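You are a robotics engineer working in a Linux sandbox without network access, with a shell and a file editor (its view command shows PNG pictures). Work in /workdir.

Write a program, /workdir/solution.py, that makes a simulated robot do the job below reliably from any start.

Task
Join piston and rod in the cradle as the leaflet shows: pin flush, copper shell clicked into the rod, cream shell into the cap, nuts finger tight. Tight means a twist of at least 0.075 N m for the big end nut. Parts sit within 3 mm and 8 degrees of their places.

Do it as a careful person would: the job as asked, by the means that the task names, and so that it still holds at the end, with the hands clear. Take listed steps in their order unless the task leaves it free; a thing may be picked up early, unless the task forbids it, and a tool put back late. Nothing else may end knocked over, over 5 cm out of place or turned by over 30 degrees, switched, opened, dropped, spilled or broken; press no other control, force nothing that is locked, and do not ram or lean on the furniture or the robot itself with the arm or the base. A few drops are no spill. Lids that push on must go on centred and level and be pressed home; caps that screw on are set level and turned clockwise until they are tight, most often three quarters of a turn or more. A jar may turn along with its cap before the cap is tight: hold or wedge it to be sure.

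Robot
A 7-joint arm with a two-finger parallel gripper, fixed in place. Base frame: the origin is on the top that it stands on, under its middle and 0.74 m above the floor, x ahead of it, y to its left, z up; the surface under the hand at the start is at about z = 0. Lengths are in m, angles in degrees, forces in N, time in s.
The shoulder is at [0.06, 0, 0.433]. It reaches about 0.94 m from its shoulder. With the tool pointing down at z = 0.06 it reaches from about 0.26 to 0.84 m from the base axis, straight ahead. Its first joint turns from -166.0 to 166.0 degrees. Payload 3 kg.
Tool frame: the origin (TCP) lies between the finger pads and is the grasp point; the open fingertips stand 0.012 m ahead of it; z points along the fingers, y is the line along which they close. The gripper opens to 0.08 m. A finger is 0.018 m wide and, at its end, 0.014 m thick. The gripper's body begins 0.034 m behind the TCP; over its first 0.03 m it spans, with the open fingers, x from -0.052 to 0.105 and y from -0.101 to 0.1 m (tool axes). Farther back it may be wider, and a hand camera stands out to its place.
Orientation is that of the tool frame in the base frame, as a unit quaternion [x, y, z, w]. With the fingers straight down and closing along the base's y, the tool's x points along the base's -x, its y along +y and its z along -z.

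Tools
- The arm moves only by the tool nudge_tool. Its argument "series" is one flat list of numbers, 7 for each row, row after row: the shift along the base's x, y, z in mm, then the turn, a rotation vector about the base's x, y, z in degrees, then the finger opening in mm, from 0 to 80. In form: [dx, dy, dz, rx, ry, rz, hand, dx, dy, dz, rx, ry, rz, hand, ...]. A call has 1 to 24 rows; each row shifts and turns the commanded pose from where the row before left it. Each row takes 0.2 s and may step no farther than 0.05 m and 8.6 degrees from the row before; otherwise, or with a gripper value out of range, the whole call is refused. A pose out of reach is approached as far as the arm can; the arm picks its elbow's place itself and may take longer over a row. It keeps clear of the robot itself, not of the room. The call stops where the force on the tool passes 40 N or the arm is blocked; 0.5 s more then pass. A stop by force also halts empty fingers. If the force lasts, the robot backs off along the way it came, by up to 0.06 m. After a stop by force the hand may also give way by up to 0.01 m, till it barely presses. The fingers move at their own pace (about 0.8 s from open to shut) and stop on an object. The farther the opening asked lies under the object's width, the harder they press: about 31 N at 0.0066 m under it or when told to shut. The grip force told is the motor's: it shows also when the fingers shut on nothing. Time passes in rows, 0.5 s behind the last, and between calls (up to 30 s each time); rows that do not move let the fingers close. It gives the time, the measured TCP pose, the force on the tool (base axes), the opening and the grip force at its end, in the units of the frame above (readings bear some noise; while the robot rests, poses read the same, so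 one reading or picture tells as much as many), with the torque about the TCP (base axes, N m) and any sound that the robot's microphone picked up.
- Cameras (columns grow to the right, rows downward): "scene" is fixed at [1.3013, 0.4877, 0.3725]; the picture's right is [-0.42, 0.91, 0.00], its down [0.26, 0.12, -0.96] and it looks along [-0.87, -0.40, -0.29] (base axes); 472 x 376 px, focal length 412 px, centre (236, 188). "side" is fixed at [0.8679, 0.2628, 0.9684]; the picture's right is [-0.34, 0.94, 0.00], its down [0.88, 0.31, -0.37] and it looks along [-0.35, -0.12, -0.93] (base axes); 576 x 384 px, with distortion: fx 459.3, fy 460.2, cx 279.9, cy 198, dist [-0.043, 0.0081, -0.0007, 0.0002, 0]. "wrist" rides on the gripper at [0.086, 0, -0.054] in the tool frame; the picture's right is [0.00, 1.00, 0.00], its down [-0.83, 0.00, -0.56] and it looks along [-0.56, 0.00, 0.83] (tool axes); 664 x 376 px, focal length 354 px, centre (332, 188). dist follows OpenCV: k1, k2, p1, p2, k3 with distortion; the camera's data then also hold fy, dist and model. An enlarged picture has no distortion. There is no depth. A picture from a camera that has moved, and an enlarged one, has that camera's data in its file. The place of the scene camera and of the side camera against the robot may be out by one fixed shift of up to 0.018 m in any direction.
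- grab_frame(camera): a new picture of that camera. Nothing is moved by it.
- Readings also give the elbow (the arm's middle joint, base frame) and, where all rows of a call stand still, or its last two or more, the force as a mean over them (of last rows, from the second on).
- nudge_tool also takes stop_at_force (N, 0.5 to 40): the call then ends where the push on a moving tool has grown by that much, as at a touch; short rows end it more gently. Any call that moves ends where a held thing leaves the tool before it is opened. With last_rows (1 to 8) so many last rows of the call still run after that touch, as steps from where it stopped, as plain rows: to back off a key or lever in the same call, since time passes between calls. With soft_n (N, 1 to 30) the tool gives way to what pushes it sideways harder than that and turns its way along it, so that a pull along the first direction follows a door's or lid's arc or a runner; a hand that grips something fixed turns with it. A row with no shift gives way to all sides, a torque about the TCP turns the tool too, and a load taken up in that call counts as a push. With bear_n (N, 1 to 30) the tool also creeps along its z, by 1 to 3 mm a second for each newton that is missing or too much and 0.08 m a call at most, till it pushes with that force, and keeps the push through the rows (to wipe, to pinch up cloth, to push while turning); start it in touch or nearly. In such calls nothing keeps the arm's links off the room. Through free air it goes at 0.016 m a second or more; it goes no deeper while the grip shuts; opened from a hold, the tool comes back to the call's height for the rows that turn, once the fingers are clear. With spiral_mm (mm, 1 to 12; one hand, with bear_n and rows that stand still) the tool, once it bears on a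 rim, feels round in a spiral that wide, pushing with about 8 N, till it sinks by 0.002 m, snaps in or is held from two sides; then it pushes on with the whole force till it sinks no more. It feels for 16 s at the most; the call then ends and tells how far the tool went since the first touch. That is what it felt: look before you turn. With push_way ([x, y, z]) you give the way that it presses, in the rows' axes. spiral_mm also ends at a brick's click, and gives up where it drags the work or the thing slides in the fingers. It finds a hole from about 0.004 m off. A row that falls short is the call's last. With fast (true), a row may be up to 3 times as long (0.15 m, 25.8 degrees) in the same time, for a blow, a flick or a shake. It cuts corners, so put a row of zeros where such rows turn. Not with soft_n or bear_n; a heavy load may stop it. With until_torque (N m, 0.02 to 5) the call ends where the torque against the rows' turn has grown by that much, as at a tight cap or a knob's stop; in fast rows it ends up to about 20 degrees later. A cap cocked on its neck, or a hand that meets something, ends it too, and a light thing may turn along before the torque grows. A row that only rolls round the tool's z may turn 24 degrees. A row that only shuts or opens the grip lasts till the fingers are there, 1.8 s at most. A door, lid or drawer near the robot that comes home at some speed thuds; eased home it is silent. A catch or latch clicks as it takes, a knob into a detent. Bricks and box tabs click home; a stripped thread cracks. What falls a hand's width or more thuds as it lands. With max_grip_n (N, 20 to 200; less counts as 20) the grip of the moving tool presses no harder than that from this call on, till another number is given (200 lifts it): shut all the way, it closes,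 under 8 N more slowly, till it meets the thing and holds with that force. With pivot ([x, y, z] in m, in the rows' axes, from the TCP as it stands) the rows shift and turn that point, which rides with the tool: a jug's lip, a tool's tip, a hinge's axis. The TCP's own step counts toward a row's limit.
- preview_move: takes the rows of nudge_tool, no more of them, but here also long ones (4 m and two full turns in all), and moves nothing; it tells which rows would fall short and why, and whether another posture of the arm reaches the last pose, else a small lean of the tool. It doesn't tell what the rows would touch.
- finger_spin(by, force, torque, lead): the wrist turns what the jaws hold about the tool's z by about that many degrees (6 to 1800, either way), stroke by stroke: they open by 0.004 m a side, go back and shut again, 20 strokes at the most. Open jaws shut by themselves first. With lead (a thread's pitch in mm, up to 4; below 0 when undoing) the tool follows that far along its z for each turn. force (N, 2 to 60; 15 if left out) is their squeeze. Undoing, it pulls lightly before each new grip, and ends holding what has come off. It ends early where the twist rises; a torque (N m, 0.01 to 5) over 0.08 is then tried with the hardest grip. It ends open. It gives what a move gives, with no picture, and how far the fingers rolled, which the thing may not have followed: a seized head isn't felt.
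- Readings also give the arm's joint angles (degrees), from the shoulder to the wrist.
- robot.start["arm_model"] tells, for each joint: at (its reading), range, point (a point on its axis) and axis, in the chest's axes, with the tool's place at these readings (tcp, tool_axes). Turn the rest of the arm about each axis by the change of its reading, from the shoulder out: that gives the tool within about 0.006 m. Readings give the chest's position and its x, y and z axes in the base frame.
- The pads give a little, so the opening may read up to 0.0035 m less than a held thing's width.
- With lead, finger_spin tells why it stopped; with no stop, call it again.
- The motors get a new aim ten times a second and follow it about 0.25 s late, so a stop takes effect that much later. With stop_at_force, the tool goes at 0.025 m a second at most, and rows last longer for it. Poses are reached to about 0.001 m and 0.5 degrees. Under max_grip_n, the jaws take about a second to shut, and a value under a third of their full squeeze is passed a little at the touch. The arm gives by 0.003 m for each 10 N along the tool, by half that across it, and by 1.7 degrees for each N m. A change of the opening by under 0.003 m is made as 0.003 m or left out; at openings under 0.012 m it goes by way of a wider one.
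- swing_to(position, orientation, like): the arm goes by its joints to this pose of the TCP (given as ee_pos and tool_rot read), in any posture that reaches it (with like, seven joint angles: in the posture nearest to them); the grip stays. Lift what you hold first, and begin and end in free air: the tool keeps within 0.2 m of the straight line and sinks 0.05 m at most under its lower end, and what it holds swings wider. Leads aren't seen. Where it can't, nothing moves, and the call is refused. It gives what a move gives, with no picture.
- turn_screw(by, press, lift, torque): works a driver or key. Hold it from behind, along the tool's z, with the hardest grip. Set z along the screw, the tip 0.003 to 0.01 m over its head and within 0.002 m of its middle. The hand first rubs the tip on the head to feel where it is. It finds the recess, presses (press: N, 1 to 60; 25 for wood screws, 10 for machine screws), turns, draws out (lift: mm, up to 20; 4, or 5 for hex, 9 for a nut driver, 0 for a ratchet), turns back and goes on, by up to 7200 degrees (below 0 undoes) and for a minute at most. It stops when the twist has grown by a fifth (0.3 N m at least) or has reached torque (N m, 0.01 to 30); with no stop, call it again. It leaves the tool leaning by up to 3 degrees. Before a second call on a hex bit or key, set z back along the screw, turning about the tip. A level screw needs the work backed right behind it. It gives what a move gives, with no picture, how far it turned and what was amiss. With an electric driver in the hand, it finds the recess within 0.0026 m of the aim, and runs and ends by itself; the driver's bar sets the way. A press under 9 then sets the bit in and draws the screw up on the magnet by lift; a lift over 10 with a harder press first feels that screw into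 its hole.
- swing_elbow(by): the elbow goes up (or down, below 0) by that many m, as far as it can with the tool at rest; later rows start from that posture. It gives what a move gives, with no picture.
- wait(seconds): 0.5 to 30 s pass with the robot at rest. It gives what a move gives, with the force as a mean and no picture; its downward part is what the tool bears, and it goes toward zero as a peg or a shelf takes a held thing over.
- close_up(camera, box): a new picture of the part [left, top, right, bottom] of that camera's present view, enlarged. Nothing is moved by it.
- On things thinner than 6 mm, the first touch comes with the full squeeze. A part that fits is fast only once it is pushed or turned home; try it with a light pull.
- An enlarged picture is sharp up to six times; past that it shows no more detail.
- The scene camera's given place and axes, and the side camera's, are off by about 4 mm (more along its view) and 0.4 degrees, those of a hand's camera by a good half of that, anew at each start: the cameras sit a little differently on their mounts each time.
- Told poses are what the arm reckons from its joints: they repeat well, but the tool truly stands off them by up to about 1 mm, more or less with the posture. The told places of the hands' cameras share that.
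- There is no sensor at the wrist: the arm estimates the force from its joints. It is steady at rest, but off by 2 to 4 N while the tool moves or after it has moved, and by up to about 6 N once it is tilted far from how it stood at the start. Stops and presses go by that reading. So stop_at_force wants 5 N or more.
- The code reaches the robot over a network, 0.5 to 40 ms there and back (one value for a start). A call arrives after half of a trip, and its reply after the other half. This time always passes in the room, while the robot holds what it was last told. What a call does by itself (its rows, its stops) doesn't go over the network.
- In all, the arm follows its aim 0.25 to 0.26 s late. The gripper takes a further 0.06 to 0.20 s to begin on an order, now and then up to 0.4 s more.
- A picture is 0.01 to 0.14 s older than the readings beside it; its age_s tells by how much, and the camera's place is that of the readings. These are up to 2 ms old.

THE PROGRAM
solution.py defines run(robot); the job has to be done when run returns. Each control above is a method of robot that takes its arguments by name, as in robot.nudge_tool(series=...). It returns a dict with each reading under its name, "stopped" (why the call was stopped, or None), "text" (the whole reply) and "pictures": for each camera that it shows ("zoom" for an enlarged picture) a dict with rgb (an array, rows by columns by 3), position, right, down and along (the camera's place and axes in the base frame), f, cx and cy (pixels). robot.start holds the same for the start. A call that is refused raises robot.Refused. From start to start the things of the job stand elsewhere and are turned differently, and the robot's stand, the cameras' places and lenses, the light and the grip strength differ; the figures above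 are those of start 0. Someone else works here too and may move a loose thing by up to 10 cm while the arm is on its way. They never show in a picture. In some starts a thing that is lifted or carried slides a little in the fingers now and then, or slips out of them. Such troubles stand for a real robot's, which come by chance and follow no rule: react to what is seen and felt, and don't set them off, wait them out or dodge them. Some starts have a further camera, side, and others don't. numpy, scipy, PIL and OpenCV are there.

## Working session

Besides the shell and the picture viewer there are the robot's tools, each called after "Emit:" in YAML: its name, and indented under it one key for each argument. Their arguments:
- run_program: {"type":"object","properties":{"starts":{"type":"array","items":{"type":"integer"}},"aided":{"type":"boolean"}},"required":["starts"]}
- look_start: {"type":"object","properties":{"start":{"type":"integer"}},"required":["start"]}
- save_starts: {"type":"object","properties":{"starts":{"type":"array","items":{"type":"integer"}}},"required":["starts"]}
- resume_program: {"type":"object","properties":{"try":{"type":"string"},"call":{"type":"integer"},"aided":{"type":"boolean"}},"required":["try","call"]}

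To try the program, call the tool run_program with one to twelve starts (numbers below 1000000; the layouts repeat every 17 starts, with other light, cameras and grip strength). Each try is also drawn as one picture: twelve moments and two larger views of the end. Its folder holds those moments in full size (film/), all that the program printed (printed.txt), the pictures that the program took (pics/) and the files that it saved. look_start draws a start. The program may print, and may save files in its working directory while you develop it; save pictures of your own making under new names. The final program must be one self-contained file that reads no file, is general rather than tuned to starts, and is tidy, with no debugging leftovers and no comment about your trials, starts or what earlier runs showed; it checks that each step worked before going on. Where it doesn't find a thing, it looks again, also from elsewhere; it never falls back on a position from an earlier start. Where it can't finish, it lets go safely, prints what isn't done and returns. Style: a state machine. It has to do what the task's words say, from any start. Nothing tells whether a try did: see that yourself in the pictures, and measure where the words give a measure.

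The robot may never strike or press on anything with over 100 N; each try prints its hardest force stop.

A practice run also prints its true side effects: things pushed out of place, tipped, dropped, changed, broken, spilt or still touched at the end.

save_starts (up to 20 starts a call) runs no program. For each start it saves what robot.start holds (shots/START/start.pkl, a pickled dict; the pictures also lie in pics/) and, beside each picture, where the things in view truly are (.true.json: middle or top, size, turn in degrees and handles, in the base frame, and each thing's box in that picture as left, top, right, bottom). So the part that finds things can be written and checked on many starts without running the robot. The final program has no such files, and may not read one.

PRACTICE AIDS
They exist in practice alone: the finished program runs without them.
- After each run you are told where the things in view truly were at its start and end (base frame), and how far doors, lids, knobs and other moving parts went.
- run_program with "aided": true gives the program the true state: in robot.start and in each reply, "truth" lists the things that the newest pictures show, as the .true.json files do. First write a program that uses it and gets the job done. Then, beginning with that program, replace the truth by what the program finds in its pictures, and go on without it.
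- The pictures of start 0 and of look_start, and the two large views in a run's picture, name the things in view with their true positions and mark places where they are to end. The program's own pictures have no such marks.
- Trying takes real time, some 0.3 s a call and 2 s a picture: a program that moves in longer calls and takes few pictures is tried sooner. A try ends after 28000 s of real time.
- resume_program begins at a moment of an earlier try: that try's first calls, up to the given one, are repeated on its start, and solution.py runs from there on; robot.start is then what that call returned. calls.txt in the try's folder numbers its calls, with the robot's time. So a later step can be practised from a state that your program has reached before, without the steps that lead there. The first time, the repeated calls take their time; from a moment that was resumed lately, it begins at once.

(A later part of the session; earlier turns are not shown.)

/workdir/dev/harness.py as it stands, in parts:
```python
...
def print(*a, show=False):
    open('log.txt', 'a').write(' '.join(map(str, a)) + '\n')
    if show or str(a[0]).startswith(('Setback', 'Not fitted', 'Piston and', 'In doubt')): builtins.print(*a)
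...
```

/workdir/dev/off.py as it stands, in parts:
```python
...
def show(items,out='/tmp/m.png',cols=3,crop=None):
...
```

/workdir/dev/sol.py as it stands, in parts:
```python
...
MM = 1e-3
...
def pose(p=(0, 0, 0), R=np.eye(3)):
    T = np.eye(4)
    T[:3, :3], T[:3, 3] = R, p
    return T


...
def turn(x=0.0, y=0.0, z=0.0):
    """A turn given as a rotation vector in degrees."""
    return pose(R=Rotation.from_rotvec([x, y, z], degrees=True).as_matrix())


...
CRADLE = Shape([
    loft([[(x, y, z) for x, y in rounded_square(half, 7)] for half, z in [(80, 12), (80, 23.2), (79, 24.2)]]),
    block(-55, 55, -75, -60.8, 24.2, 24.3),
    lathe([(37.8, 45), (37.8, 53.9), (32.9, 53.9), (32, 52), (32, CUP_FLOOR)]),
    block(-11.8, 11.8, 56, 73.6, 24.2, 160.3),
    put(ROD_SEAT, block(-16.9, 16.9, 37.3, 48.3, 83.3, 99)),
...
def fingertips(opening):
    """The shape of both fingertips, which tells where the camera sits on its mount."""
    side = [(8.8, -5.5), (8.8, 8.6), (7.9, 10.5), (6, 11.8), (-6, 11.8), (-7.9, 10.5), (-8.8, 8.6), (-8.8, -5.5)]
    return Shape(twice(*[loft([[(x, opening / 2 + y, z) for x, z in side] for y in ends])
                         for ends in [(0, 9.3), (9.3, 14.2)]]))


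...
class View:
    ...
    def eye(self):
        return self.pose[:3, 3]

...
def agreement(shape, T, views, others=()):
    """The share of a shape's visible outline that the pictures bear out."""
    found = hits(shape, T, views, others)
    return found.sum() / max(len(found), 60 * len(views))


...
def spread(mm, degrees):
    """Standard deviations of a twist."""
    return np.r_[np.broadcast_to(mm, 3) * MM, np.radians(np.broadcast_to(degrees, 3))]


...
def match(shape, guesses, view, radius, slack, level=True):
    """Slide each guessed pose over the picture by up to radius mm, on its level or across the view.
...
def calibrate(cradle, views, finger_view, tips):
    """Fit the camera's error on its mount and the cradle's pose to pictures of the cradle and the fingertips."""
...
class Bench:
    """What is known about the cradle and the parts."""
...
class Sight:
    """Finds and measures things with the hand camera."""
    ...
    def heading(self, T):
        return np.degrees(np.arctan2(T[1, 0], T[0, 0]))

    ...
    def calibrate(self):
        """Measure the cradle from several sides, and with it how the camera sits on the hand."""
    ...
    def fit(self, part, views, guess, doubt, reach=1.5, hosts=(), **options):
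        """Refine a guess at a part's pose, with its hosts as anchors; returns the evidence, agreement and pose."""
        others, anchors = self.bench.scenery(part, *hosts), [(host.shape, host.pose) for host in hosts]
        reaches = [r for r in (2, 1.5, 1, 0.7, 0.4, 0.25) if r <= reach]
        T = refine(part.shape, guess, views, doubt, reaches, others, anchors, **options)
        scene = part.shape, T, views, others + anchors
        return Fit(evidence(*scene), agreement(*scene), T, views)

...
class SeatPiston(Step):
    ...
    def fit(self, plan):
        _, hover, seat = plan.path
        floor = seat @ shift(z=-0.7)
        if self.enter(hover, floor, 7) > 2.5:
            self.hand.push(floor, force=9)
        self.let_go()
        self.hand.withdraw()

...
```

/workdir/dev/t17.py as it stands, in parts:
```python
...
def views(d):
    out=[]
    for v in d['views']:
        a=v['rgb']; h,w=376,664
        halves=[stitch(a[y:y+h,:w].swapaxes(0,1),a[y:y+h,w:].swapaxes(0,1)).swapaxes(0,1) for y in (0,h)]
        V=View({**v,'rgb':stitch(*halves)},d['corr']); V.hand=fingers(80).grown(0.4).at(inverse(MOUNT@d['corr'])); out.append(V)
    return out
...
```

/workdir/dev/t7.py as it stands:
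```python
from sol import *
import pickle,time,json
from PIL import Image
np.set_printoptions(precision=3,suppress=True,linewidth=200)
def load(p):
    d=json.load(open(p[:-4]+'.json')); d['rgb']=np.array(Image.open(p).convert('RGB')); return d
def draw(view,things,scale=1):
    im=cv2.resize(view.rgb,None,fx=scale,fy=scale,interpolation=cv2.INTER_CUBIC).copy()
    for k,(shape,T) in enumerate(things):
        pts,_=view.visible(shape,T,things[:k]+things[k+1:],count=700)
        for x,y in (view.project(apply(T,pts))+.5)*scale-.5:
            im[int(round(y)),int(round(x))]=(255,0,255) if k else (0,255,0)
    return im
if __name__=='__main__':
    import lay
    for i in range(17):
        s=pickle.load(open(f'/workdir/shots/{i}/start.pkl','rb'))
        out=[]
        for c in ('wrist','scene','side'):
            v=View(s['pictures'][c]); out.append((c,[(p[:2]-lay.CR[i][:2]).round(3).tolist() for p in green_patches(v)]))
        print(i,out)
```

Emit:
run_program:
  starts: [1030,1036,1122,1123,1124,1125,1126,1127]

```text
start 1030: the program ran to its end; ended at 1408 s after 814 calls; force stops 0; side effects: none; picture: runs/059_start1030/film.png
truly, at the start (base frame, m): slipper piston middle [0.12, 0.276, 0.036], turned 45.0 degrees; forged rod middle [0.202, 0.21, 0.022], turned -53.0 degrees; bright piston pin middle [0.428, 0.591, 0.02], turned -42.0 degrees; big end cap middle [0.339, 0.564, 0.027], turned 133.0 degrees; copper rod shell middle [0.606, 0.479, 0.011], turned 68.0 degrees; cream cap shell middle [0.42, 0.489, 0.023], turned -61.0 degrees; big end nut middle [0.444, 0.45, 0.019], turned 73.0 degrees; big end nut middle [0.393, 0.337, 0.019], turned 157.0 degrees; piston leaflet middle [0.016, 0.598, 0.133], turned 33.0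 degrees; piston cradle middle [0.272, 0.421, 0.089], turned 45.0 degrees
truly, at the end (base frame, m): slipper piston middle [0.272, 0.42, 0.069], turned 44.0 degrees; forged rod middle [0.267, 0.426, 0.132], turned 44.0 degrees; bright piston pin middle [0.272, 0.42, 0.071], turned -46.0 degrees; big end cap middle [0.261, 0.432, 0.19], turned -136.0 degrees; copper rod shell middle [0.264, 0.429, 0.164], turned 44.0 degrees; cream cap shell middle [0.262, 0.431, 0.186], turned 42.0 degrees; big end nut middle [0.281, 0.411, 0.205], turned 57.0 degrees; big end nut middle [0.24, 0.453, 0.197], turned 58.0 degrees; piston cradle middle [0.272, 0.421, 0.089], turned 45.0 degrees
Piston and rod are joined.

start 1036: the program ran to its end; ended at 1590 s after 929 calls; force stops 0; side effects: none; picture: runs/059_start1036/film.png
truly, at the start (base frame, m): slipper piston middle [0.201, 0.211, 0.036], turned 67.0 degrees; forged rod middle [0.273, 0.068, 0.022], turned -57.0 degrees; bright piston pin middle [0.498, 0.449, 0.02], turned -42.0 degrees; big end cap middle [0.511, 0.243, 0.027], turned 36.0 degrees; copper rod shell middle [0.477, 0.209, 0.023], turned 13.0 degrees; cream cap shell middle [0.512, 0.331, 0.023], turned 85.0 degrees; big end nut middle [0.58, 0.545, 0.007], turned 18.0 degrees; big end nut middle [0.321, 0.407, 0.019], turned -71.0 degrees; piston leaflet middle [0.156, 0.555, 0.133], turned 51.0 degrees; piston cradle middle [0.343, 0.279, 0.089], turned 45.0 degrees; piston job board middle [0.357, 0.265, 0.012], turned 45.0 degrees
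truly, at the end (base frame, m): slipper piston middle [0.343, 0.279, 0.069], turned 44.0 degrees; forged rod middle [0.338, 0.284, 0.132], turned -136.0 degrees; bright piston pin middle [0.343, 0.279, 0.071], turned 134.0 degrees; big end cap middle [0.332, 0.29, 0.19], turned 45.0 degrees; copper rod shell middle [0.335, 0.287, 0.164], turned 46.0 degrees; cream cap shell middle [0.333, 0.29, 0.186], turned 43.0 degrees; big end nut middle [0.311, 0.312, 0.198], turned -1.0 degrees; big end nut middle [0.273, 0.351, 0.019], turned -66.0 degrees; piston cradle middle [0.343, 0.279, 0.089], turned 45.0 degrees
Setback: the second nut cannot be got at.
Setback: the second nut cannot be got at.
Setback: the second nut cannot be got at.
Setback: the second nut cannot be got at.
Setback: the second nut cannot be got at.
Setback: the second nut cannot be got at.
Setback: the second nut cannot be got at.
Setback: the second nut cannot be got at.
Setback: the second nut cannot be got at.
Setback: the second nut cannot be got at.
Setback: the second nut cannot be got at.
Setback: the second nut cannot be got at.
Not fitted: second nut.

start 1122: the program ran to its end; ended at 1752 s after 1036 calls; force stops 0; side effects: none; picture: runs/059_start1122/film.png
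truly, at the start (base frame, m): slipper piston middle [0.349, 0.077, 0.036], turned -10.0 degrees; forged rod middle [0.379, -0.038, 0.022], turned -53.0 degrees; bright piston pin middle [0.604, 0.343, 0.02], turned -41.0 degrees; big end cap middle [0.53, 0.027, 0.027], turned 96.0 degrees; copper rod shell middle [0.49, 0.364, 0.023], turned -9.0 degrees; cream cap shell middle [0.545, 0.277, 0.023], turned -100.0 degrees; big end nut middle [0.648, 0.088, 0.007], turned -86.0 degrees; big end nut middle [0.757, 0.368, 0.007], turned -45.0 degrees
truly, at the end (base frame, m): slipper piston middle [0.449, 0.173, 0.069], turned 44.0 degrees; forged rod middle [0.444, 0.178, 0.132], turned -136.0 degrees; bright piston pin middle [0.45, 0.173, 0.071], turned 134.0 degrees; big end cap middle [0.438, 0.184, 0.19], turned -137.0 degrees; copper rod shell middle [0.441, 0.181, 0.164], turned 43.0 degrees; cream cap shell middle [0.438, 0.184, 0.186], turned -137.0 degrees; big end nut middle [0.458, 0.164, 0.205], turned -124.0 degrees; big end nut middle [0.417, 0.206, 0.197], turned 54.0 degrees; piston cradle middle [0.449, 0.173, 0.089], turned 45.0 degrees
Setback: the cap has slipped out of the fingers.
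Setback: the cap has slipped out of the fingers.
Setback: the first nut has slipped out of the fingers.
Setback: the first nut has slipped out of the fingers.
Piston and rod are joined.

start 1123: the program ran to its end; ended at 1074 s after 1019 calls; force stops 0; side effects: none; picture: runs/059_start1123/film.png
truly, at the start (base frame, m): slipper piston middle [0.181, 0.305, 0.036], turned -27.0 degrees; forged rod middle [0.273, 0.139, 0.022], turned -54.0 degrees; bright piston pin middle [0.499, 0.52, 0.02], turned -43.0 degrees; big end cap middle [0.457, 0.483, 0.027], turned 38.0 degrees; copper rod shell middle [0.562, 0.307, 0.011], turned 152.0 degrees; cream cap shell middle [0.426, 0.438, 0.023], turned 79.0 degrees; big end nut middle [0.489, 0.346, 0.019], turned 69.0 degrees; big end nut middle [0.715, 0.483, 0.007], turned -142.0 degrees; piston cradle middle [0.343, 0.35, 0.089], turned 45.0 degrees; piston job board middle [0.357, 0.336, 0.012], turned 45.0 degrees; piston leaflet middle [0.192, 0.617, 0.133], turned 56.0 degrees
truly, at the end (base frame, m): slipper piston middle [0.181, 0.305, 0.036], turned -27.0 degrees; forged rod middle [0.273, 0.139, 0.022], turned -54.0 degrees; bright piston pin middle [0.499, 0.52, 0.02], turned -43.0 degrees; big end cap middle [0.457, 0.483, 0.027], turned 38.0 degrees; copper rod shell middle [0.562, 0.307, 0.011], turned 152.0 degrees; cream cap shell middle [0.426, 0.438, 0.023], turned 79.0 degrees; big end nut middle [0.489, 0.346, 0.019], turned 69.0 degrees; big end nut middle [0.715, 0.483, 0.007], turned -142.0 degrees; piston cradle middle [0.343, 0.35, 0.089], turned 45.0 degrees
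Setback: the pictures of the cradle do not agree.
Setback: the pictures of the cradle do not agree.
Setback: the pictures of the cradle do not agree.
Setback: the piston is not where it seemed to be.
Setback: the piston is nowhere to be seen.
Setback: the piston is not in its place.
Setback: the piston is nowhere to be seen.
Setback: the piston is not in its place.
Setback: the piston is nowhere to be seen.
Not fitted: piston, rod, pin, copper shell, cream shell, cap, first nut, second nut.

start 1124: the program ran to its end; ended at 1520 s after 861 calls; force stops 0; side effects: none; picture: runs/059_start1124/film.png
truly, at the start (base frame, m): slipper piston middle [0.314, 0.18, 0.036], turned 161.0 degrees; forged rod middle [0.379, 0.033, 0.022], turned -54.0 degrees; bright piston pin middle [0.605, 0.414, 0.02], turned -42.0 degrees; big end cap middle [0.546, 0.16, 0.027], turned 88.0 degrees; copper rod shell middle [0.525, 0.401, 0.023], turned -59.0 degrees; cream cap shell middle [0.625, 0.208, 0.023], turned -143.0 degrees; big end nut middle [0.634, 0.543, 0.007], turned 97.0 degrees; big end nut middle [0.601, 0.311, 0.019], turned -44.0 degrees; piston cradle middle [0.449, 0.244, 0.089], turned 45.0 degrees; piston job board middle [0.463, 0.23, 0.012], turned 45.0 degrees; piston leaflet middle [0.179, 0.432, 0.133], turned 38.0 degrees
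truly, at the end (base frame, m): slipper piston middle [0.449, 0.244, 0.069], turned -135.0 degrees; forged rod middle [0.444, 0.249, 0.132], turned -136.0 degrees; bright piston pin middle [0.45, 0.244, 0.071], turned -45.0 degrees; big end cap middle [0.439, 0.254, 0.19], turned 45.0 degrees; copper rod shell middle [0.441, 0.252, 0.164], turned 46.0 degrees; cream cap shell middle [0.439, 0.254, 0.186], turned -134.0 degrees; big end nut middle [0.458, 0.234, 0.205], turned 117.0 degrees; big end nut middle [0.417, 0.277, 0.198], turned -117.0 degrees; piston cradle middle [0.449, 0.244, 0.089], turned 45.0 degrees
Setback: the cream shell has slipped out of the fingers.
Setback: the cap has slipped out of the fingers.
Piston and rod are joined.

start 1125: the program ran to its end; ended at 1458 s after 844 calls; force stops 0; side effects: none; picture: runs/059_start1125/film.png
truly, at the start (base frame, m): slipper piston middle [0.219, 0.31, 0.036], turned 179.0 degrees; forged rod middle [0.345, 0.241, 0.022], turned -9.0 degrees; bright piston pin middle [0.235, 0.67, 0.02], turned 2.0 degrees; big end cap middle [0.434, 0.58, 0.017], turned -51.0 degrees; copper rod shell middle [0.149, 0.565, 0.023], turned 1.0 degrees; cream cap shell middle [0.349, 0.599, 0.023], turned 28.0 degrees; big end nut middle [0.217, 0.57, 0.019], turned 40.0 degrees; big end nut middle [0.435, 0.432, 0.007], turned 175.0 degrees; piston leaflet middle [-0.088, 0.463, 0.133], turned 95.0 degrees; piston cradle middle [0.245, 0.44, 0.089], turned 90.0 degrees; piston job board middle [0.265, 0.44, 0.012], turned 90.0 degrees
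truly, at the end (base frame, m): slipper piston middle [0.245, 0.44, 0.069], turned -91.0 degrees; forged rod middle [0.238, 0.439, 0.132], turned 89.0 degrees; bright piston pin middle [0.246, 0.44, 0.071], turned 179.0 degrees; big end cap middle [0.23, 0.44, 0.19], turned 88.0 degrees; copper rod shell middle [0.234, 0.44, 0.164], turned -91.0 degrees; cream cap shell middle [0.23, 0.44, 0.186], turned -93.0 degrees; big end nut middle [0.2, 0.44, 0.198], turned -17.0 degrees; big end nut middle [0.258, 0.439, 0.205], turned -79.0 degrees; piston cradle middle [0.245, 0.44, 0.089], turned 90.0 degrees
Piston and rod are joined.

start 1126: the program ran to its end; ended at 2009 s after 1291 calls; force stops 1, the hardest at 40 N; side effects: none; picture: runs/059_start1126/film.png
truly, at the start (base frame, m): slipper piston middle [0.262, 0.134, 0.036], turned 45.0 degrees; forged rod middle [0.344, 0.068, 0.022], turned -52.0 degrees; bright piston pin middle [0.569, 0.449, 0.02], turned -42.0 degrees; big end cap middle [0.445, 0.419, 0.027], turned -160.0 degrees; copper rod shell middle [0.591, 0.276, 0.023], turned -64.0 degrees; cream cap shell middle [0.465, 0.107, 0.023], turned 58.0 degrees; big end nut middle [0.57, 0.154, 0.007], turned 156.0 degrees; big end nut middle [0.515, 0.418, 0.019], turned -18.0 degrees; piston leaflet middle [0.227, 0.453, 0.133], turned 46.0 degrees; piston cradle middle [0.414, 0.279, 0.089], turned 45.0 degrees; piston job board middle [0.428, 0.265, 0.012], turned 45.0 degrees
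truly, at the end (base frame, m): slipper piston middle [0.414, 0.279, 0.069], turned 44.0 degrees; forged rod middle [0.409, 0.284, 0.132], turned -136.0 degrees; bright piston pin middle [0.414, 0.279, 0.071], turned 134.0 degrees; big end cap middle [0.403, 0.29, 0.19], turned -137.0 degrees; copper rod shell middle [0.406, 0.287, 0.164], turned 44.0 degrees; cream cap shell middle [0.403, 0.29, 0.186], turned 41.0 degrees; big end nut middle [0.422, 0.27, 0.205], turned 117.0 degrees; big end nut middle [0.382, 0.312, 0.197], turned -62.0 degrees; piston cradle middle [0.414, 0.279, 0.089], turned 45.0 degrees
Setback: the rod has slipped out of the fingers.
Setback: the rod has shifted in the fingers.
Setback: the arm finds no way to its goal.
Setback: the pin has slipped out of the fingers.
Setback: the pin cannot be got at.
Setback: the fingers did not get the pin.
Setback: the pin is not where it seemed to be.
Piston and rod are joined.

start 1127: the program ran to its end; ended at 1426 s after 798 calls; force stops 1, the hardest at 40 N; side effects: none; picture: runs/059_start1127/film.png
truly, at the start (base frame, m): slipper piston middle [0.283, 0.06, 0.036], turned 4.0 degrees; forged rod middle [0.241, -0.095, 0.022], turned -99.0 degrees; bright piston pin middle [0.67, 0.015, 0.02], turned -88.0 degrees; big end cap middle [0.511, -0.122, 0.027], turned -46.0 degrees; copper rod shell middle [0.324, -0.187, 0.01], turned -85.0 degrees; cream cap shell middle [0.591, -0.175, 0.017], turned -153.0 degrees; big end nut middle [0.781, 0.124, 0.007], turned 92.0 degrees; big end nut middle [0.455, -0.196, 0.007], turned -152.0 degrees; piston cradle middle [0.44, 0.005, 0.089], turned 0.0 degrees; piston job board middle [0.44, -0.015, 0.012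], turned 0.0 degrees; piston leaflet middle [0.347, 0.318, 0.133], turned -7.0 degrees
truly, at the end (base frame, m): slipper piston middle [0.44, 0.005, 0.069], turned 179.0 degrees; forged rod middle [0.44, 0.012, 0.132], turned 179.0 degrees; bright piston pin middle [0.441, 0.004, 0.071], turned -91.0 degrees; big end cap middle [0.44, 0.02, 0.19], turned -2.0 degrees; copper rod shell middle [0.44, 0.016, 0.164], turned -1.0 degrees; cream cap shell middle [0.44, 0.02, 0.186], turned 177.0 degrees; big end nut middle [0.44, 0.051, 0.198], turned 13.0 degrees; big end nut middle [0.439, -0.008, 0.205], turned -108.0 degrees; piston cradle middle [0.44, 0.005, 0.089], turned 0.0 degrees
Piston and rod are joined.
```

```bash
cd /workdir; md5sum solution.py; cp solution.py dev/final_059.py; cat src/c_vision.py; head -90 runs/059_start1123/calls.txt | awk '{printf "%s:%s ", $1, $4}'
```

```text
9c7b905cde3d94efa2e1fa1dd4f2962c  solution.py


# ------------------------------------------------------------------------------------ vision

CHANCE = 0.35       # the share of any outline that falls on edges in a busy picture


class View:
    """A picture with its camera's pose and the edges that it shows."""
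    BINS = 12

    def __init__(self, picture, correction=np.eye(4)):
        axes = np.c_[picture['right'], picture['down'], picture['along']]
        self.told = pose(picture['position'], Rotation.from_matrix(axes).as_matrix())
        self.pose = self.nominal = self.told @ correction
        self.f, self.centre = picture['f'], np.array([picture['cx'], picture['cy']]) - 0.5
        self.tone = cv2.GaussianBlur(np.log(np.float32(picture['rgb']) + 20), (0, 0), 1.0)
        self.size = np.array(self.tone.shape[1::-1])
        self.hand = Boxes()
        dx, dy = (cv2.Sobel(self.tone, cv2.CV_32F, *order) / 8 for order in ((1, 0), (0, 1)))
        channel = np.argmax(dx ** 2 + dy ** 2, 2)[..., None]
        dx, dy = (np.take_along_axis(d, channel, 2)[..., 0] for d in (dx, dy))
        self.noise = max(float(np.median(np.hypot(dx, dy))), 0.003)
        self.edges = cv2.Canny(np.int16(dx * 1e4), np.int16(dy * 1e4), self.noise * 2.5e4,
                               self.noise * 4.5e4, L2gradient=True) > 0
        self.facing, self.strength = np.arctan2(dy, dx)[self.edges], np.hypot(dx, dy)[self.edges] / self.noise
        self.distance = np.ones((self.BINS, *self.edges.shape), np.uint8)       # to edges, in quarter pixels
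        for k, layer in enumerate(self.distance):
            layer[self.edges] = np.abs(np.sin(self.facing - k * np.pi / self.BINS)) > 0.3
            layer[:] = 4 * np.minimum(cv2.distanceTransform(layer, cv2.DIST_L2, 3), 63.75)

    @property
    def eye(self):
        return self.pose[:3, 3]

    def project(self, points):
        local = (points - self.eye) @ self.pose[:3, :3]
        return self.centre + self.f * local[..., :2] / np.maximum(local[..., 2:], 1e-3)

    def on_plane(self, pixels, height):
        """Where the rays of some pixels meet a level plane."""
        flat = (np.asarray(pixels) - self.centre) / self.f
        rays = np.concatenate([flat, np.ones_like(flat[..., :1])], -1) @ self.pose[:3, :3].T
        return self.eye + rays * (height - self.eye[2]) / np.minimum(rays[..., 2:], -1e-3)

    def scale(self, point):
        """Pixels for each mm at a point."""
        return self.f * MM / max((point - self.eye) @ self.pose[:3, 2], 0.02)

    def inside(self, pixels):
        return ((pixels > 3) & (pixels < self.size - 4)).all(-1)

    def trace(self, points, directions):
        """The pixels of points on edges, and the edges' normals in the picture."""
        pixels = self.project(points)
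        along = self.project(points + 1e-4 * directions) - pixels
        return pixels, unit(along[:, ::-1] * [1, -1] + 1e-12)

    def bins(self, normals):
        return np.round(np.arctan2(normals[:, 1], normals[:, 0]) * self.BINS / np.pi).astype(int) % self.BINS

    def visible(self, shape, T, others=(), count=500, creases=True):
        """The outline of a shape, in its own frame, as far as nothing hides it in this view."""
        points, directions = shape.outline(apply(inverse(T), self.eye), count, creases)
        world = apply(T, points)
        seen = self.inside(self.project(world)) & ~self.hand.at(self.pose).block(self.eye, world)
        for other, place in others:
            back = inverse(place)
            seen &= ~other.hides(apply(back, self.eye), apply(back, world))
        return points[seen], directions[seen]

    def search(self, pixels, normals, reach):
        """How far along its normal the likeliest edge lies from each pixel, and how clear it is."""
        steps = np.arange(-int(2 * reach) - 3, int(2 * reach) + 4)
        profile = 0
        for aside in (-1.5, 0, 1.5):
            start = pixels + aside * normals[:, ::-1] * [1, -1]
            at = (start[:, None] + steps[:, None] * normals[:, None]).astype(np.float32)
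            profile = profile + cv2.remap(self.tone, at, None, cv2.INTER_LINEAR, None, cv2.BORDER_REPLICATE) / 3
        slope = np.abs(profile[:, 2:] - profile[:, :-2]).max(2) / 2
        before, here, after = slope[:, :-2], slope[:, 1:-1], slope[:, 2:]
        clarity = np.clip((here / self.noise - 2) / 6, 0, 1) * ((here > before) & (here >= after))
        offset = steps[2:-2] + 0.5 * (before - after) / np.minimum(before - 2 * here + after, -1e-9)
        likely = np.sqrt(clarity) * here ** 0.25 * np.exp(-0.5 * (steps[2:-2] / reach) ** 2)
        best = np.arange(len(pixels)), likely.argmax(1)
        return np.where(clarity[best] > 0, offset[best], 0), clarity[best]


def stitch(upper, lower):
    """Two pictures, one above the other and at the same exposure."""
    gain = np.float32(np.median((upper[-1] + 1.0) / (lower[0] + 1.0), axis=0))
    return np.vstack([upper / np.sqrt(gain), lower * np.sqrt(gain)])


def hits(shape, T, views, others=()):
    """For each visible point of a shape's outline, whether it lies on an edge of the pictures."""
    found = []
    for view in views:
        points, directions = view.visible(shape, T, others)
        pixels, normals = view.trace(apply(T, points), directions @ T[:3, :3].T)
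        x, y = np.round(pixels).astype(int).T
        slack = max(1.5, 0.35 * view.scale(apply(T, shape.middle)))
        found += list(view.distance[view.bins(normals), y, x] <= 4 * slack)
    return np.array(found)


def agreement(shape, T, views, others=()):
    """The share of a shape's visible outline that the pictures bear out."""
    found = hits(shape, T, views, others)
    return found.sum() / max(len(found), 60 * len(views))


def evidence(shape, T, views, others=()):
    """How much more of a shape's outline the pictures bear out than chance would."""
    return (hits(shape, T, views, others) - CHANCE).sum()


def edge_equations(view, T, outline, reach):
    """Weighted equations for the twist of a pose that brings an outline onto a picture's edges."""
    points, directions = outline
    world = apply(T, points)
    pixels, normals = view.trace(world, directions @ T[:3, :3].T)
    scale = view.scale(world.mean(0))
    reach = max(reach * scale, 1.5)
    offset, clarity = view.search(pixels, normals, reach)
    local = (world - view.eye) @ view.pose[:3, :3]
    pull = np.c_[normals, -(normals * local[:, :2]).sum(1) / local[:, 2]] * view.f / local[:, 2:]
    pull = pull @ view.pose[:3, :3].T
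    weight = np.sqrt(clarity) / (1 + (offset / (0.6 * reach)) ** 2) / (1.0 + 0.3 * scale + 0.3 * reach)
    return world, pull * weight[:, None], offset * weight


def twist_rows(T, world, pull):
    """How a twist of the frame T moves points along their pull."""
    pull, arm = pull @ T[:3, :3], (world - T[:3, 3]) @ T[:3, :3]
    return np.c_[pull, np.cross(arm, pull)]


def spread(mm, degrees):
    """Standard deviations of a twist."""
    return np.r_[np.broadcast_to(mm, 3) * MM, np.radians(np.broadcast_to(degrees, 3))]


def refine(shape, T, views, doubt, reaches, others=(), anchors=(), sway=0.4, about=None):
    """Fit the pose of a shape to pictures, from a guess with the given doubt about a frame of the shape.

    Each view may stand off its pose by about sway mm; anchors, things with known poses, tell how.
    Returns the pose; the views' poses are corrected in place.
    """
    deviation = np.r_[doubt, np.full(3 * len(views), sway * MM + 1e-9)]
    about = pose(shape.middle) if about is None else about
    state, guess = np.zeros(len(deviation)), T
    for view in views:
        view.pose = view.nominal
    for reach in reaches:
        things = [(shape, T), *anchors]
        outlines = [[view.visible(*thing, [*others, *things[:k], *things[k + 1:]], creases=reach < 0.8)
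                     for k, thing in enumerate(things)] for view in views]
        for _ in range(2):
            normal, right = np.diag(deviation ** -2), -state / deviation ** 2
            for i, view in enumerate(views):
                for k, outline in enumerate(outlines[i]):
                    if len(outline[0]) < 8:
                        continue
                    place = things[k][1] if k else T
                    world, pull, offset = edge_equations(view, place, outline, min(reach, 1.0) if k else reach)
                    rows = np.zeros((len(pull), len(state)))
                    rows[:, 6 + 3 * i:9 + 3 * i] = -pull
                    if k == 0:
                        rows[:, :6] = twist_rows(T @ about, world, pull)
                    normal, right = normal + rows.T @ rows, right + rows.T @ offset
            state = state + np.linalg.solve(normal, right)
            T = guess @ about @ twist(state[:6]) @ inverse(about)
            for i, view in enumerate(views):
                view.pose = moved(view.nominal, state[6 + 3 * i:9 + 3 * i])
    return T


def match(shape, guesses, view, radius, slack, level=True):
    """Slide each guessed pose over the picture by up to radius mm, on its level or across the view.

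    Returns the poses, the best first.
    """
    scale = view.scale(apply(guesses[0], shape.middle))
    slack = max(slack * scale, 1.5)
    stride, span = max(int(slack), 1), int(radius * scale)
    steps = np.arange(-(span // stride), span // stride + 1) * stride
    pad = span + 1
    table = np.uint8(255 * np.exp(-0.5 * (np.arange(256) / 4 / slack) ** 2))
    merit = np.pad([cv2.LUT(layer, table) for layer in view.distance], [(0, 0), (pad, pad), (pad, pad)])
    slides = (steps[:, None] * merit.shape[2] + steps).ravel()
    results = []
    for T in guesses:
        eye = apply(inverse(T), view.eye)
        points, directions = shape.sketch(eye) if len(guesses) > 80 else view.visible(shape, T, count=300)
        pixels, normals = view.trace(apply(T, points), directions @ T[:3, :3].T)
        seen = view.inside(pixels)
        x, y = np.round(pixels[seen]).astype(int).T + pad
        cells = np.ravel_multi_index((view.bins(normals[seen]), y, x), merit.shape)
        scores = merit.ravel()[cells[:, None] + slides].sum(0) / 255 - CHANCE * seen.sum()
        slide = steps[list(divmod(scores.argmax(), len(steps)))][::-1]
        middle = apply(T, shape.middle)
        if level:
            found = view.on_plane(view.project(middle) + slide, middle[2])
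        else:
            found = middle + view.pose[:3, :2] @ slide * MM / view.scale(middle)
        results.append((scores.max(), moved(T, found - middle)))
    return [T for _, T in sorted(results, key=lambda result: -result[0])]


def shows(view, shape, T):
    """Whether a picture clearly shows a small shape near a pose."""
    return agreement(shape, match(shape, [T], view, 3.5, 0.3, level=False)[0], [view]) > 0.75


def calibrate(cradle, views, finger_view, tips):
    """Fit the camera's error on its mount and the cradle's pose to pictures of the cradle and the fingertips."""
    finger_view.pose = finger_view.told = MOUNT
    finger_view.hand = Boxes()
    sights = [(finger_view, tips, np.eye(4))] + [(view, CRADLE, cradle) for view in views]
    slides = [T[:3, 3] - match(shape, [T], view, 14, 1.0, level=False)[0][:3, 3] for view, shape, T in sights]
    state = np.r_[np.zeros(12), np.ravel(slides)]
    deviation = np.r_[spread(3, 0.25), spread([20, 20, 1], [0.03, 0.03, 5]),
                      np.repeat([0.02] + [0.5] * len(views), 3) * MM]
    for reach in (1.5, 1.5, 1.5, 1, 1, 1, 0.7, 0.5, 0.3, 0.3):
        correction, place = twist(state[:6]), cradle @ twist(state[6:12])
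        normal, right = np.diag(deviation ** -2), -state / deviation ** 2
        for i, (view, shape, T) in enumerate(sights):
            own, T = slice(12 + 3 * i, 15 + 3 * i), place if i else T
            view.pose = moved(view.told @ correction, state[own])
            world, pull, offset = edge_equations(view, T, view.visible(shape, T, (), 900, reach < 0.8), reach)
            rows = np.zeros((len(pull), len(state)))
            rows[:, :6], rows[:, own] = -twist_rows(view.pose, world, pull), -pull
            if i:
                rows[:, 6:12] = twist_rows(T, world, pull)
            normal, right = normal + rows.T @ rows, right + rows.T @ offset
        state = state + np.linalg.solve(normal, right)
    return twist(state[:6]), cradle @ twist(state[6:12])


def peaks(field, width, count):
    """The pixels and heights of the highest peaks of a field."""
    rows, columns = np.nonzero((field > 0) & (field == cv2.dilate(field, np.ones((int(width) | 1,) * 2, np.uint8))))
    best = np.argsort(-field[rows, columns])[:count]
    return np.c_[columns, rows][best], field[rows, columns][best]


def green_spots(view, count=3):
    """The places at the height of the cradle's plate that are greenest against their surroundings."""
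    green = view.tone[..., 1] - view.tone[..., 0]
    width = 50 * view.scale(view.on_plane(view.centre, 0))
    contrast = cv2.GaussianBlur(green, (0, 0), width) - cv2.GaussianBlur(green, (0, 0), 2 * width)
    return view.on_plane(peaks(contrast, 31, count)[0], PLATE_TOP * MM) * [1, 1, 0]


def busy_spots(view, chosen, radius, count):
    """The pixels round which the chosen edges of a picture run in most directions, and how busy it is there."""
    width, cell = 0.55 * radius / MM * view.scale(view.on_plane(view.centre, 0)), 4
    rows, columns = np.array(np.nonzero(view.edges)) // cell
    weights = chosen * np.clip(view.strength / 15, 0, 1)
    sums = np.zeros((*(view.size[::-1] // cell + 1), 3))
    np.add.at(sums, (rows, columns), weights[:, None] * np.cos(np.outer(view.facing, [0, 2, 2]) - [0, 0, np.pi / 2]))
    sums = cv2.GaussianBlur(sums, (0, 0), width / cell, borderType=cv2.BORDER_CONSTANT)
    pixels, heights = peaks(sums[..., 0] - 0.75 * np.hypot(sums[..., 1], sums[..., 2]), 2 * width / cell, count)
    return (pixels + 0.5) * cell, heights * width / cell ** 2


def redness(view, T):
    """How much redder than blue a shell looks."""
    points = [(x, 20.5 * np.cos(a), -20.5 * np.sin(a)) for x in (-6, 0, 6) for a in np.linspace(0.2, np.pi - 0.2, 15)]
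    x, y = np.clip(view.project(apply(T, np.array(points) * MM)), 0, view.size - 1).astype(int).T
    return np.median(view.tone[y, x, 0] - view.tone[y, x, 2])


def wobbles(shape):
    """Small turns about a shape's middle."""
    about = pose(shape.middle)
    return np.array([about @ turn(*a) @ inverse(about) for a in product((-7, -3.5, 0, 3.5, 7), repeat=3)])


def attitudes(shape, ups=None):
    """Poses about a shape's middle, turned all round each of some upward directions; by default, all that differ."""
    step = np.clip(0.22 / shape.radius, 3, 15)
    if ups is None:
        step, height = max(step, 10), np.linspace(-0.995, 0.995, 240)
        around = np.arange(len(height)) * np.pi * (3 - np.sqrt(5))
        ups = np.c_[np.sqrt(1 - height ** 2)[:, None] * np.c_[np.cos(around), np.sin(around)], height]
        ups = ups[ups[:, 1] > 0]
    yaws = [turn(z=a) for a in np.arange(0, 360, step)]
    return np.concatenate([yaws @ (aligning(up, EZ) @ pose(-shape.middle)) for up in ups])
1:nudge_tool 2:nudge_tool 3:swing_to 4:grab_frame 5:close_up 6:close_up 7:close_up 8:swing_to 9:close_up 10:swing_to 11:close_up 12:swing_to 13:swing_to 14:grab_frame 15:swing_to 16:grab_frame 17:swing_to 18:swing_to 19:swing_to 20:grab_frame 21:nudge_tool 22:close_up 23:nudge_tool 24:nudge_tool 25:nudge_tool 26:nudge_tool 27:nudge_tool 28:swing_to 29:grab_frame 30:close_up 31:close_up 32:close_up 33:swing_to 34:close_up 35:swing_to 36:close_up 37:swing_to 38:swing_to 39:grab_frame 40:swing_to 41:close_up 42:swing_to 43:swing_to 44:swing_to 45:grab_frame 46:nudge_tool 47:close_up 48:nudge_tool 49:nudge_tool 50:nudge_tool 51:nudge_tool 52:nudge_tool 53:swing_to 54:grab_frame 55:close_up 56:close_up 57:close_up 58:swing_to 59:close_up 60:swing_to 61:close_up 62:swing_to 63:swing_to 64:grab_frame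 65:swing_to 66:close_up 67:swing_to 68:swing_to 69:swing_to 70:grab_frame 71:nudge_tool 72:close_up 73:nudge_tool 74:nudge_tool 75:nudge_tool 76:nudge_tool 77:nudge_tool 78:swing_to 79:grab_frame 80:close_up 81:close_up 82:close_up 83:swing_to 84:close_up 85:swing_to 86:close_up 87:swing_to 88:swing_to 89:grab_frame 90:swing_to 
```

View /workdir/runs/059_start1123/film.png

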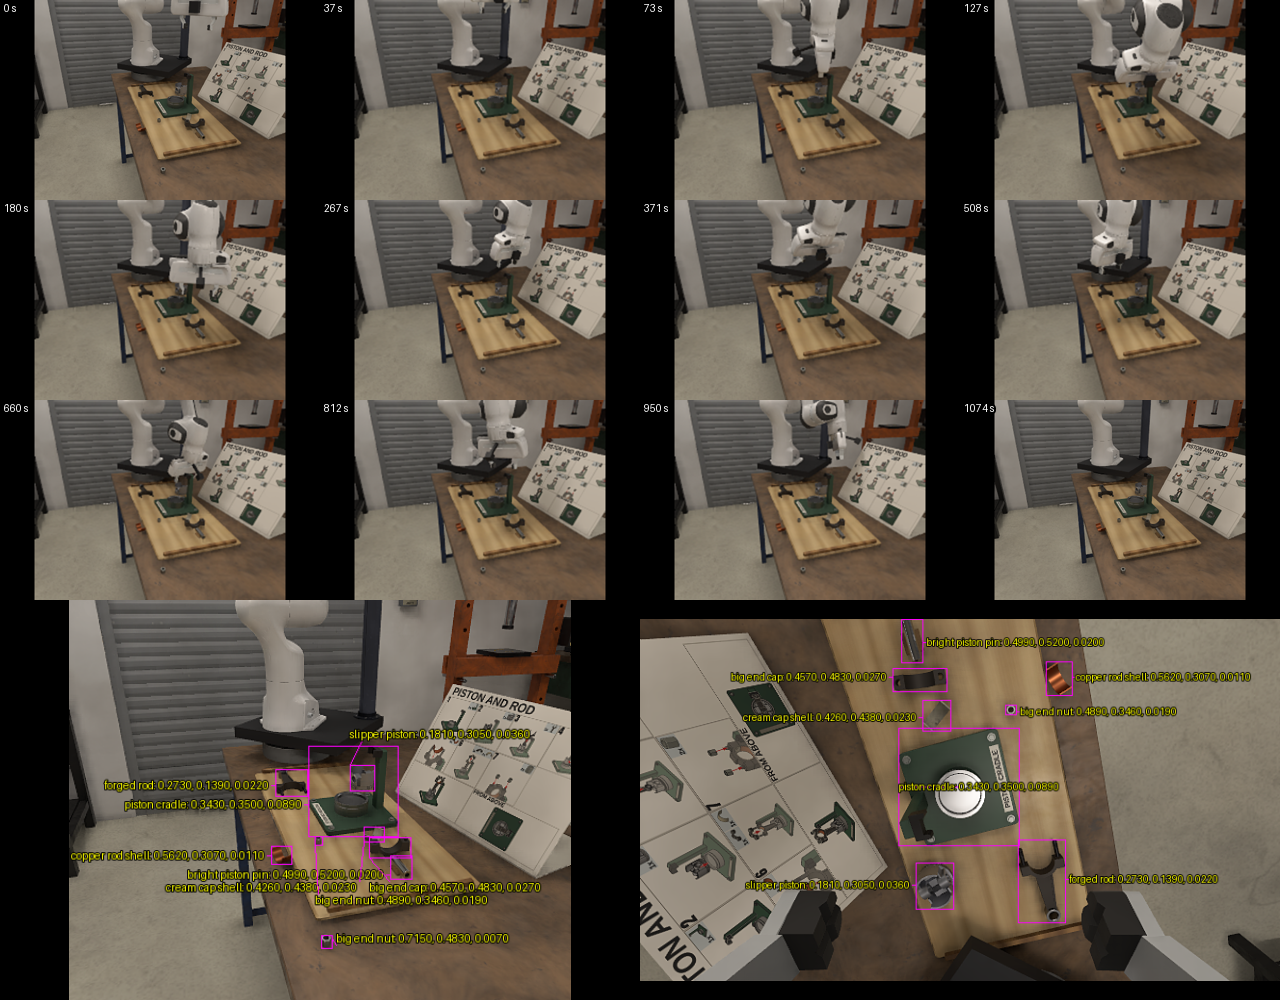

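```bash
cd /workdir/dev; cat off.py; ls ../runs/059_start1123/pics | head -50 | tr '\n' ' '; sed -n 90,130p ../runs/059_start1123/calls.txt | awk '{printf "%s:%s ", $1, $4}'; cat ../runs/059_start1123/pics/000_wrist.json; ls t_*.py | tr '\n' ' '
```

```text
"""offline access to a run's pictures: R=Run('023_start9'); R.view(55), R.mosaic(26), R.bench"""
import glob, json, pickle, sys, time
sys.path.insert(0,'/workdir/dev')
from sol import *
from PIL import Image
from t7 import load, draw
np.set_printoptions(precision=2, suppress=True, linewidth=200)
class Run:
    def __init__(s, name, state=None):
        s.d='/workdir/runs/'+name
        s.calls=[int(l.split()[0]) for l in open(s.d+'/calls.txt') if l.split()[-1] in ('close_up','grab_frame')]
        s.files=dict(zip(s.calls,sorted((f for f in glob.glob(s.d+'/pics/*.png') if '/000_' not in f),key=lambda f:int(f.split('/')[-1].split('_')[0]))))
        fs=sorted(glob.glob(s.d+'/state_*.pkl'),key=lambda f:int(f.split('_')[-1][:-4]))
        s.st=pickle.load(open(s.d+f'/state_{state}.pkl' if state else fs[-1],'rb'))
        s.bench=Bench(); s.bench.fixture.pose=s.bench.board=s.st['cradle']
        for p,(T,f) in zip(s.bench.parts,s.st['parts']): p.pose,p.fitted=T,f
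        for p,x in zip(s.bench.parts,s.st.get('solids',[])):
            if x: p.shape=Shape(x)
        s.sight=Sight(None,s.bench)
    def wrap(s,p,opening=80):
        v=View(p,s.st['corr']); v.rgb=np.uint8(np.clip(p['rgb'],0,255)); v.hand=fingers(opening).grown(0.4).at(inverse(MOUNT@s.st['corr'])); return v
    def view(s,n,opening=80): return s.wrap(load(s.files[n]),opening)
    def mosaics(s): 
        out=[];skip=0
        for n in s.calls:
            if n>skip and all(n+k in s.files for k in range(4)): out.append(n+3); skip=n+3
        return out
    def mosaic(s,n):
        t=[load(s.files[k]) for k in range(n-3,n+1)]
        halves=[stitch(*[x['rgb'].swapaxes(0,1) for x in t[k:k+2]]).swapaxes(0,1) for k in (0,2)]
        return s.wrap({**t[0],'rgb':stitch(*halves)})
def show(items,out='/tmp/m.png',cols=3,crop=None):
    ims=[]
    for v,things in items:
        rgb=v.rgb; v.rgb=np.uint8(np.clip(255*(np.clip(rgb,0,255)/255)**0.7,0,255)); im=draw(v,things); v.rgb=rgb
        if im.shape[1]>700:
            x,y=np.clip(v.project(apply(things[0][1],things[0][0].middle)).astype(int),[166,94],v.size-[166,94])
            im=cv2.resize(im[y-94:y+94,x-166:x+166],None,fx=2,fy=2,interpolation=cv2.INTER_NEAREST)
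        ims.append(im)
    while len(ims)%cols: ims.append(ims[0]*0)
    Image.fromarray(np.vstack([np.hstack(ims[k:k+cols]) for k in range(0,len(ims),cols)])).save(out)
000_scene.json 000_scene.png 000_side.json 000_side.png 000_wrist.json 000_wrist.png 004_wrist.json 004_wrist.png 005_zoom.json 005_zoom.png 006_zoom.json 006_zoom.png 007_zoom.json 007_zoom.png 010_zoom.json 010_zoom.png 012_zoom.json 012_zoom.png 016_wrist.json 016_wrist.png 018_wrist.json 018_wrist.png 024_wrist.json 024_wrist.png 026_zoom.json 026_zoom.png 034_wrist.json 034_wrist.png 035_zoom.json 035_zoom.png 036_zoom.json 036_zoom.png 037_zoom.json 037_zoom.png 040_zoom.json 040_zoom.png 042_zoom.json 042_zoom.png 046_wrist.json 046_wrist.png 048_zoom.json 048_zoom.png 054_wrist.json 054_wrist.png 056_zoom.json 056_zoom.png 065_wrist.json 065_wrist.png 066_zoom.json 066_zoom.png 90:swing_to 91:grab_frame 92:swing_to 93:swing_to 94:close_up 95:nudge_tool 96:close_up 97:nudge_tool 98:swing_to 99:close_up 100:close_up 101:close_up 102:close_up 103:swing_to 104:close_up 105:close_up 106:close_up 107:close_up 108:swing_to 109:swing_to 110:close_up 111:close_up 112:close_up 113:close_up 114:swing_to 115:close_up 116:close_up 117:close_up 118:close_up 119:swing_to 120:close_up 121:close_up 122:close_up 123:close_up 124:swing_to 125:swing_to 126:close_up 127:close_up 128:close_up 129:close_up 130:swing_to {"position": [0.2714, 0.429, 0.4241], "right": [0.0, 1.0, 0.0003], "down": [0.8271, -0.0002, 0.5621], "along": [0.5621, 0.0002, -0.8271], "f": 354.3, "cx": 332.0, "cy": 188.0, "age_s": 0.014}t_820.py t_931.py t_case.py t_follow.py t_groove.py t_hit.py t_hole.py t_hole2.py t_lcase.py t_leaf.py t_lf.py t_lining.py t_lwhy.py t_meas.py t_nest.py t_noway.py t_noway2.py t_nutstat.py t_orient.py t_perch.py t_peril.py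 t_pin.py t_piv.py t_post.py t_push.py t_rec.py t_retire.py t_seat.py t_sheet.py t_sheet2.py t_shove.py t_slips.py t_stud.py t_stud2.py t_sweep.py t_swhy.py t_tight.py t_why.py 
```

```bash
cd /workdir/dev; cat > t_cal.py <<'E'
from off import *
import sol
class Bare(Run):
    def __init__(s,name):
        s.d='/workdir/runs/'+name
        s.rows=[l.split() for l in open(s.d+'/calls.txt')]
        s.calls=[int(r[0]) for r in s.rows if r[-1] in ('close_up','grab_frame')]
        s.files=dict(zip(s.calls,sorted((f for f in glob.glob(s.d+'/pics/*.png') if '/000_' not in f),key=lambda f:int(f.split('/')[-1].split('_')[0]))))
        s.st={'corr':np.eye(4)}; s.bench=Bench(); s.sight=Sight(None,s.bench)
    def calibs(s):
        names=[r[-1] for r in s.rows]
        for k in range(1,min(len(names)-1,140)):
            if names[k-1:k+2]==['nudge_tool','close_up','nudge_tool'] and names[k-2] in ('close_up','grab_frame'):
                yield [c for c in s.calls if c<=k][-5:], k+1
def rough(R,n,T):
    view=R.view(n)
    g=match(CRADLE,[T@turn(z=a) for a in range(-8,9)],view,25,1.5)[0]
    f=R.sight.fit(R.bench.fixture,[view],g,spread([5,5,3],[.3,.3,2]),2,sway=0)
    return pose(f.pose[:3,3]*[1,1,0])@turn(z=R.sight.heading(f.pose))
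if __name__=='__main__':
    R=Bare('059_start1123'); T0=pose([.343,.35,0])@turn(z=45); items=[]
    for ns,fn in R.calibs():
        T=rough(R,ns[0],T0); views=[R.view(n) for n in ns[1:]]; fv=R.view(fn,30); tips=fingertips(30)
        corr,C=calibrate(T,views,fv,tips)
        print(ns,fn,'rough',T[:3,3]/MM,'corr',corr[:3,3]/MM,Rotation.from_matrix(corr[:3,:3]).as_rotvec(degrees=True),'cradle',C[:3,3]/MM,round(R.sight.heading(C),2),[round(agreement(CRADLE,C,[v]),2) for v in views],round(agreement(tips,np.eye(4),[fv]),2))
        items+=[(fv,[(tips,np.eye(4))]),(views[0],[(CRADLE,C)])]
    show(items,cols=2)
E
python t_cal.py
```

```text
[9, 11, 14, 16, 20] 22 rough [343.89 352.5    0.  ] corr [ 1.32  2.18 -3.54] [ 0.22 -0.41 -0.01] cradle [344.11 350.27   0.01] 44.74 [np.float64(0.83), np.float64(0.51), np.float64(0.53), np.float64(0.72)] 0.25
[34, 36, 39, 41, 45] 47 rough [343.79 352.9    0.  ] corr [ 1.3   2.36 -3.46] [ 0.28 -0.4  -0.03] cradle [344.09 350.41  -0.34] 44.76 [np.float64(0.82), np.float64(0.49), np.float64(0.56), np.float64(0.73)] 0.26
[59, 61, 64, 66, 70] 72 rough [344.02 352.42   0.  ] corr [ 1.43  2.34 -3.32] [ 0.23 -0.43  0.  ] cradle [344.13 350.44  -0.11] 44.76 [np.float64(0.82), np.float64(0.52), np.float64(0.51), np.float64(0.68)] 0.23
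[84, 86, 89, 91, 94] 96 rough [343.76 352.28   0.  ] corr [ 0.35  0.55 -4.  ] [ 0.03 -0.18 -0.15] cradle [343.95 350.08  -0.78] 44.91 [np.float64(0.86), np.float64(0.58), np.float64(0.56), np.float64(0.89)] 0.36
```

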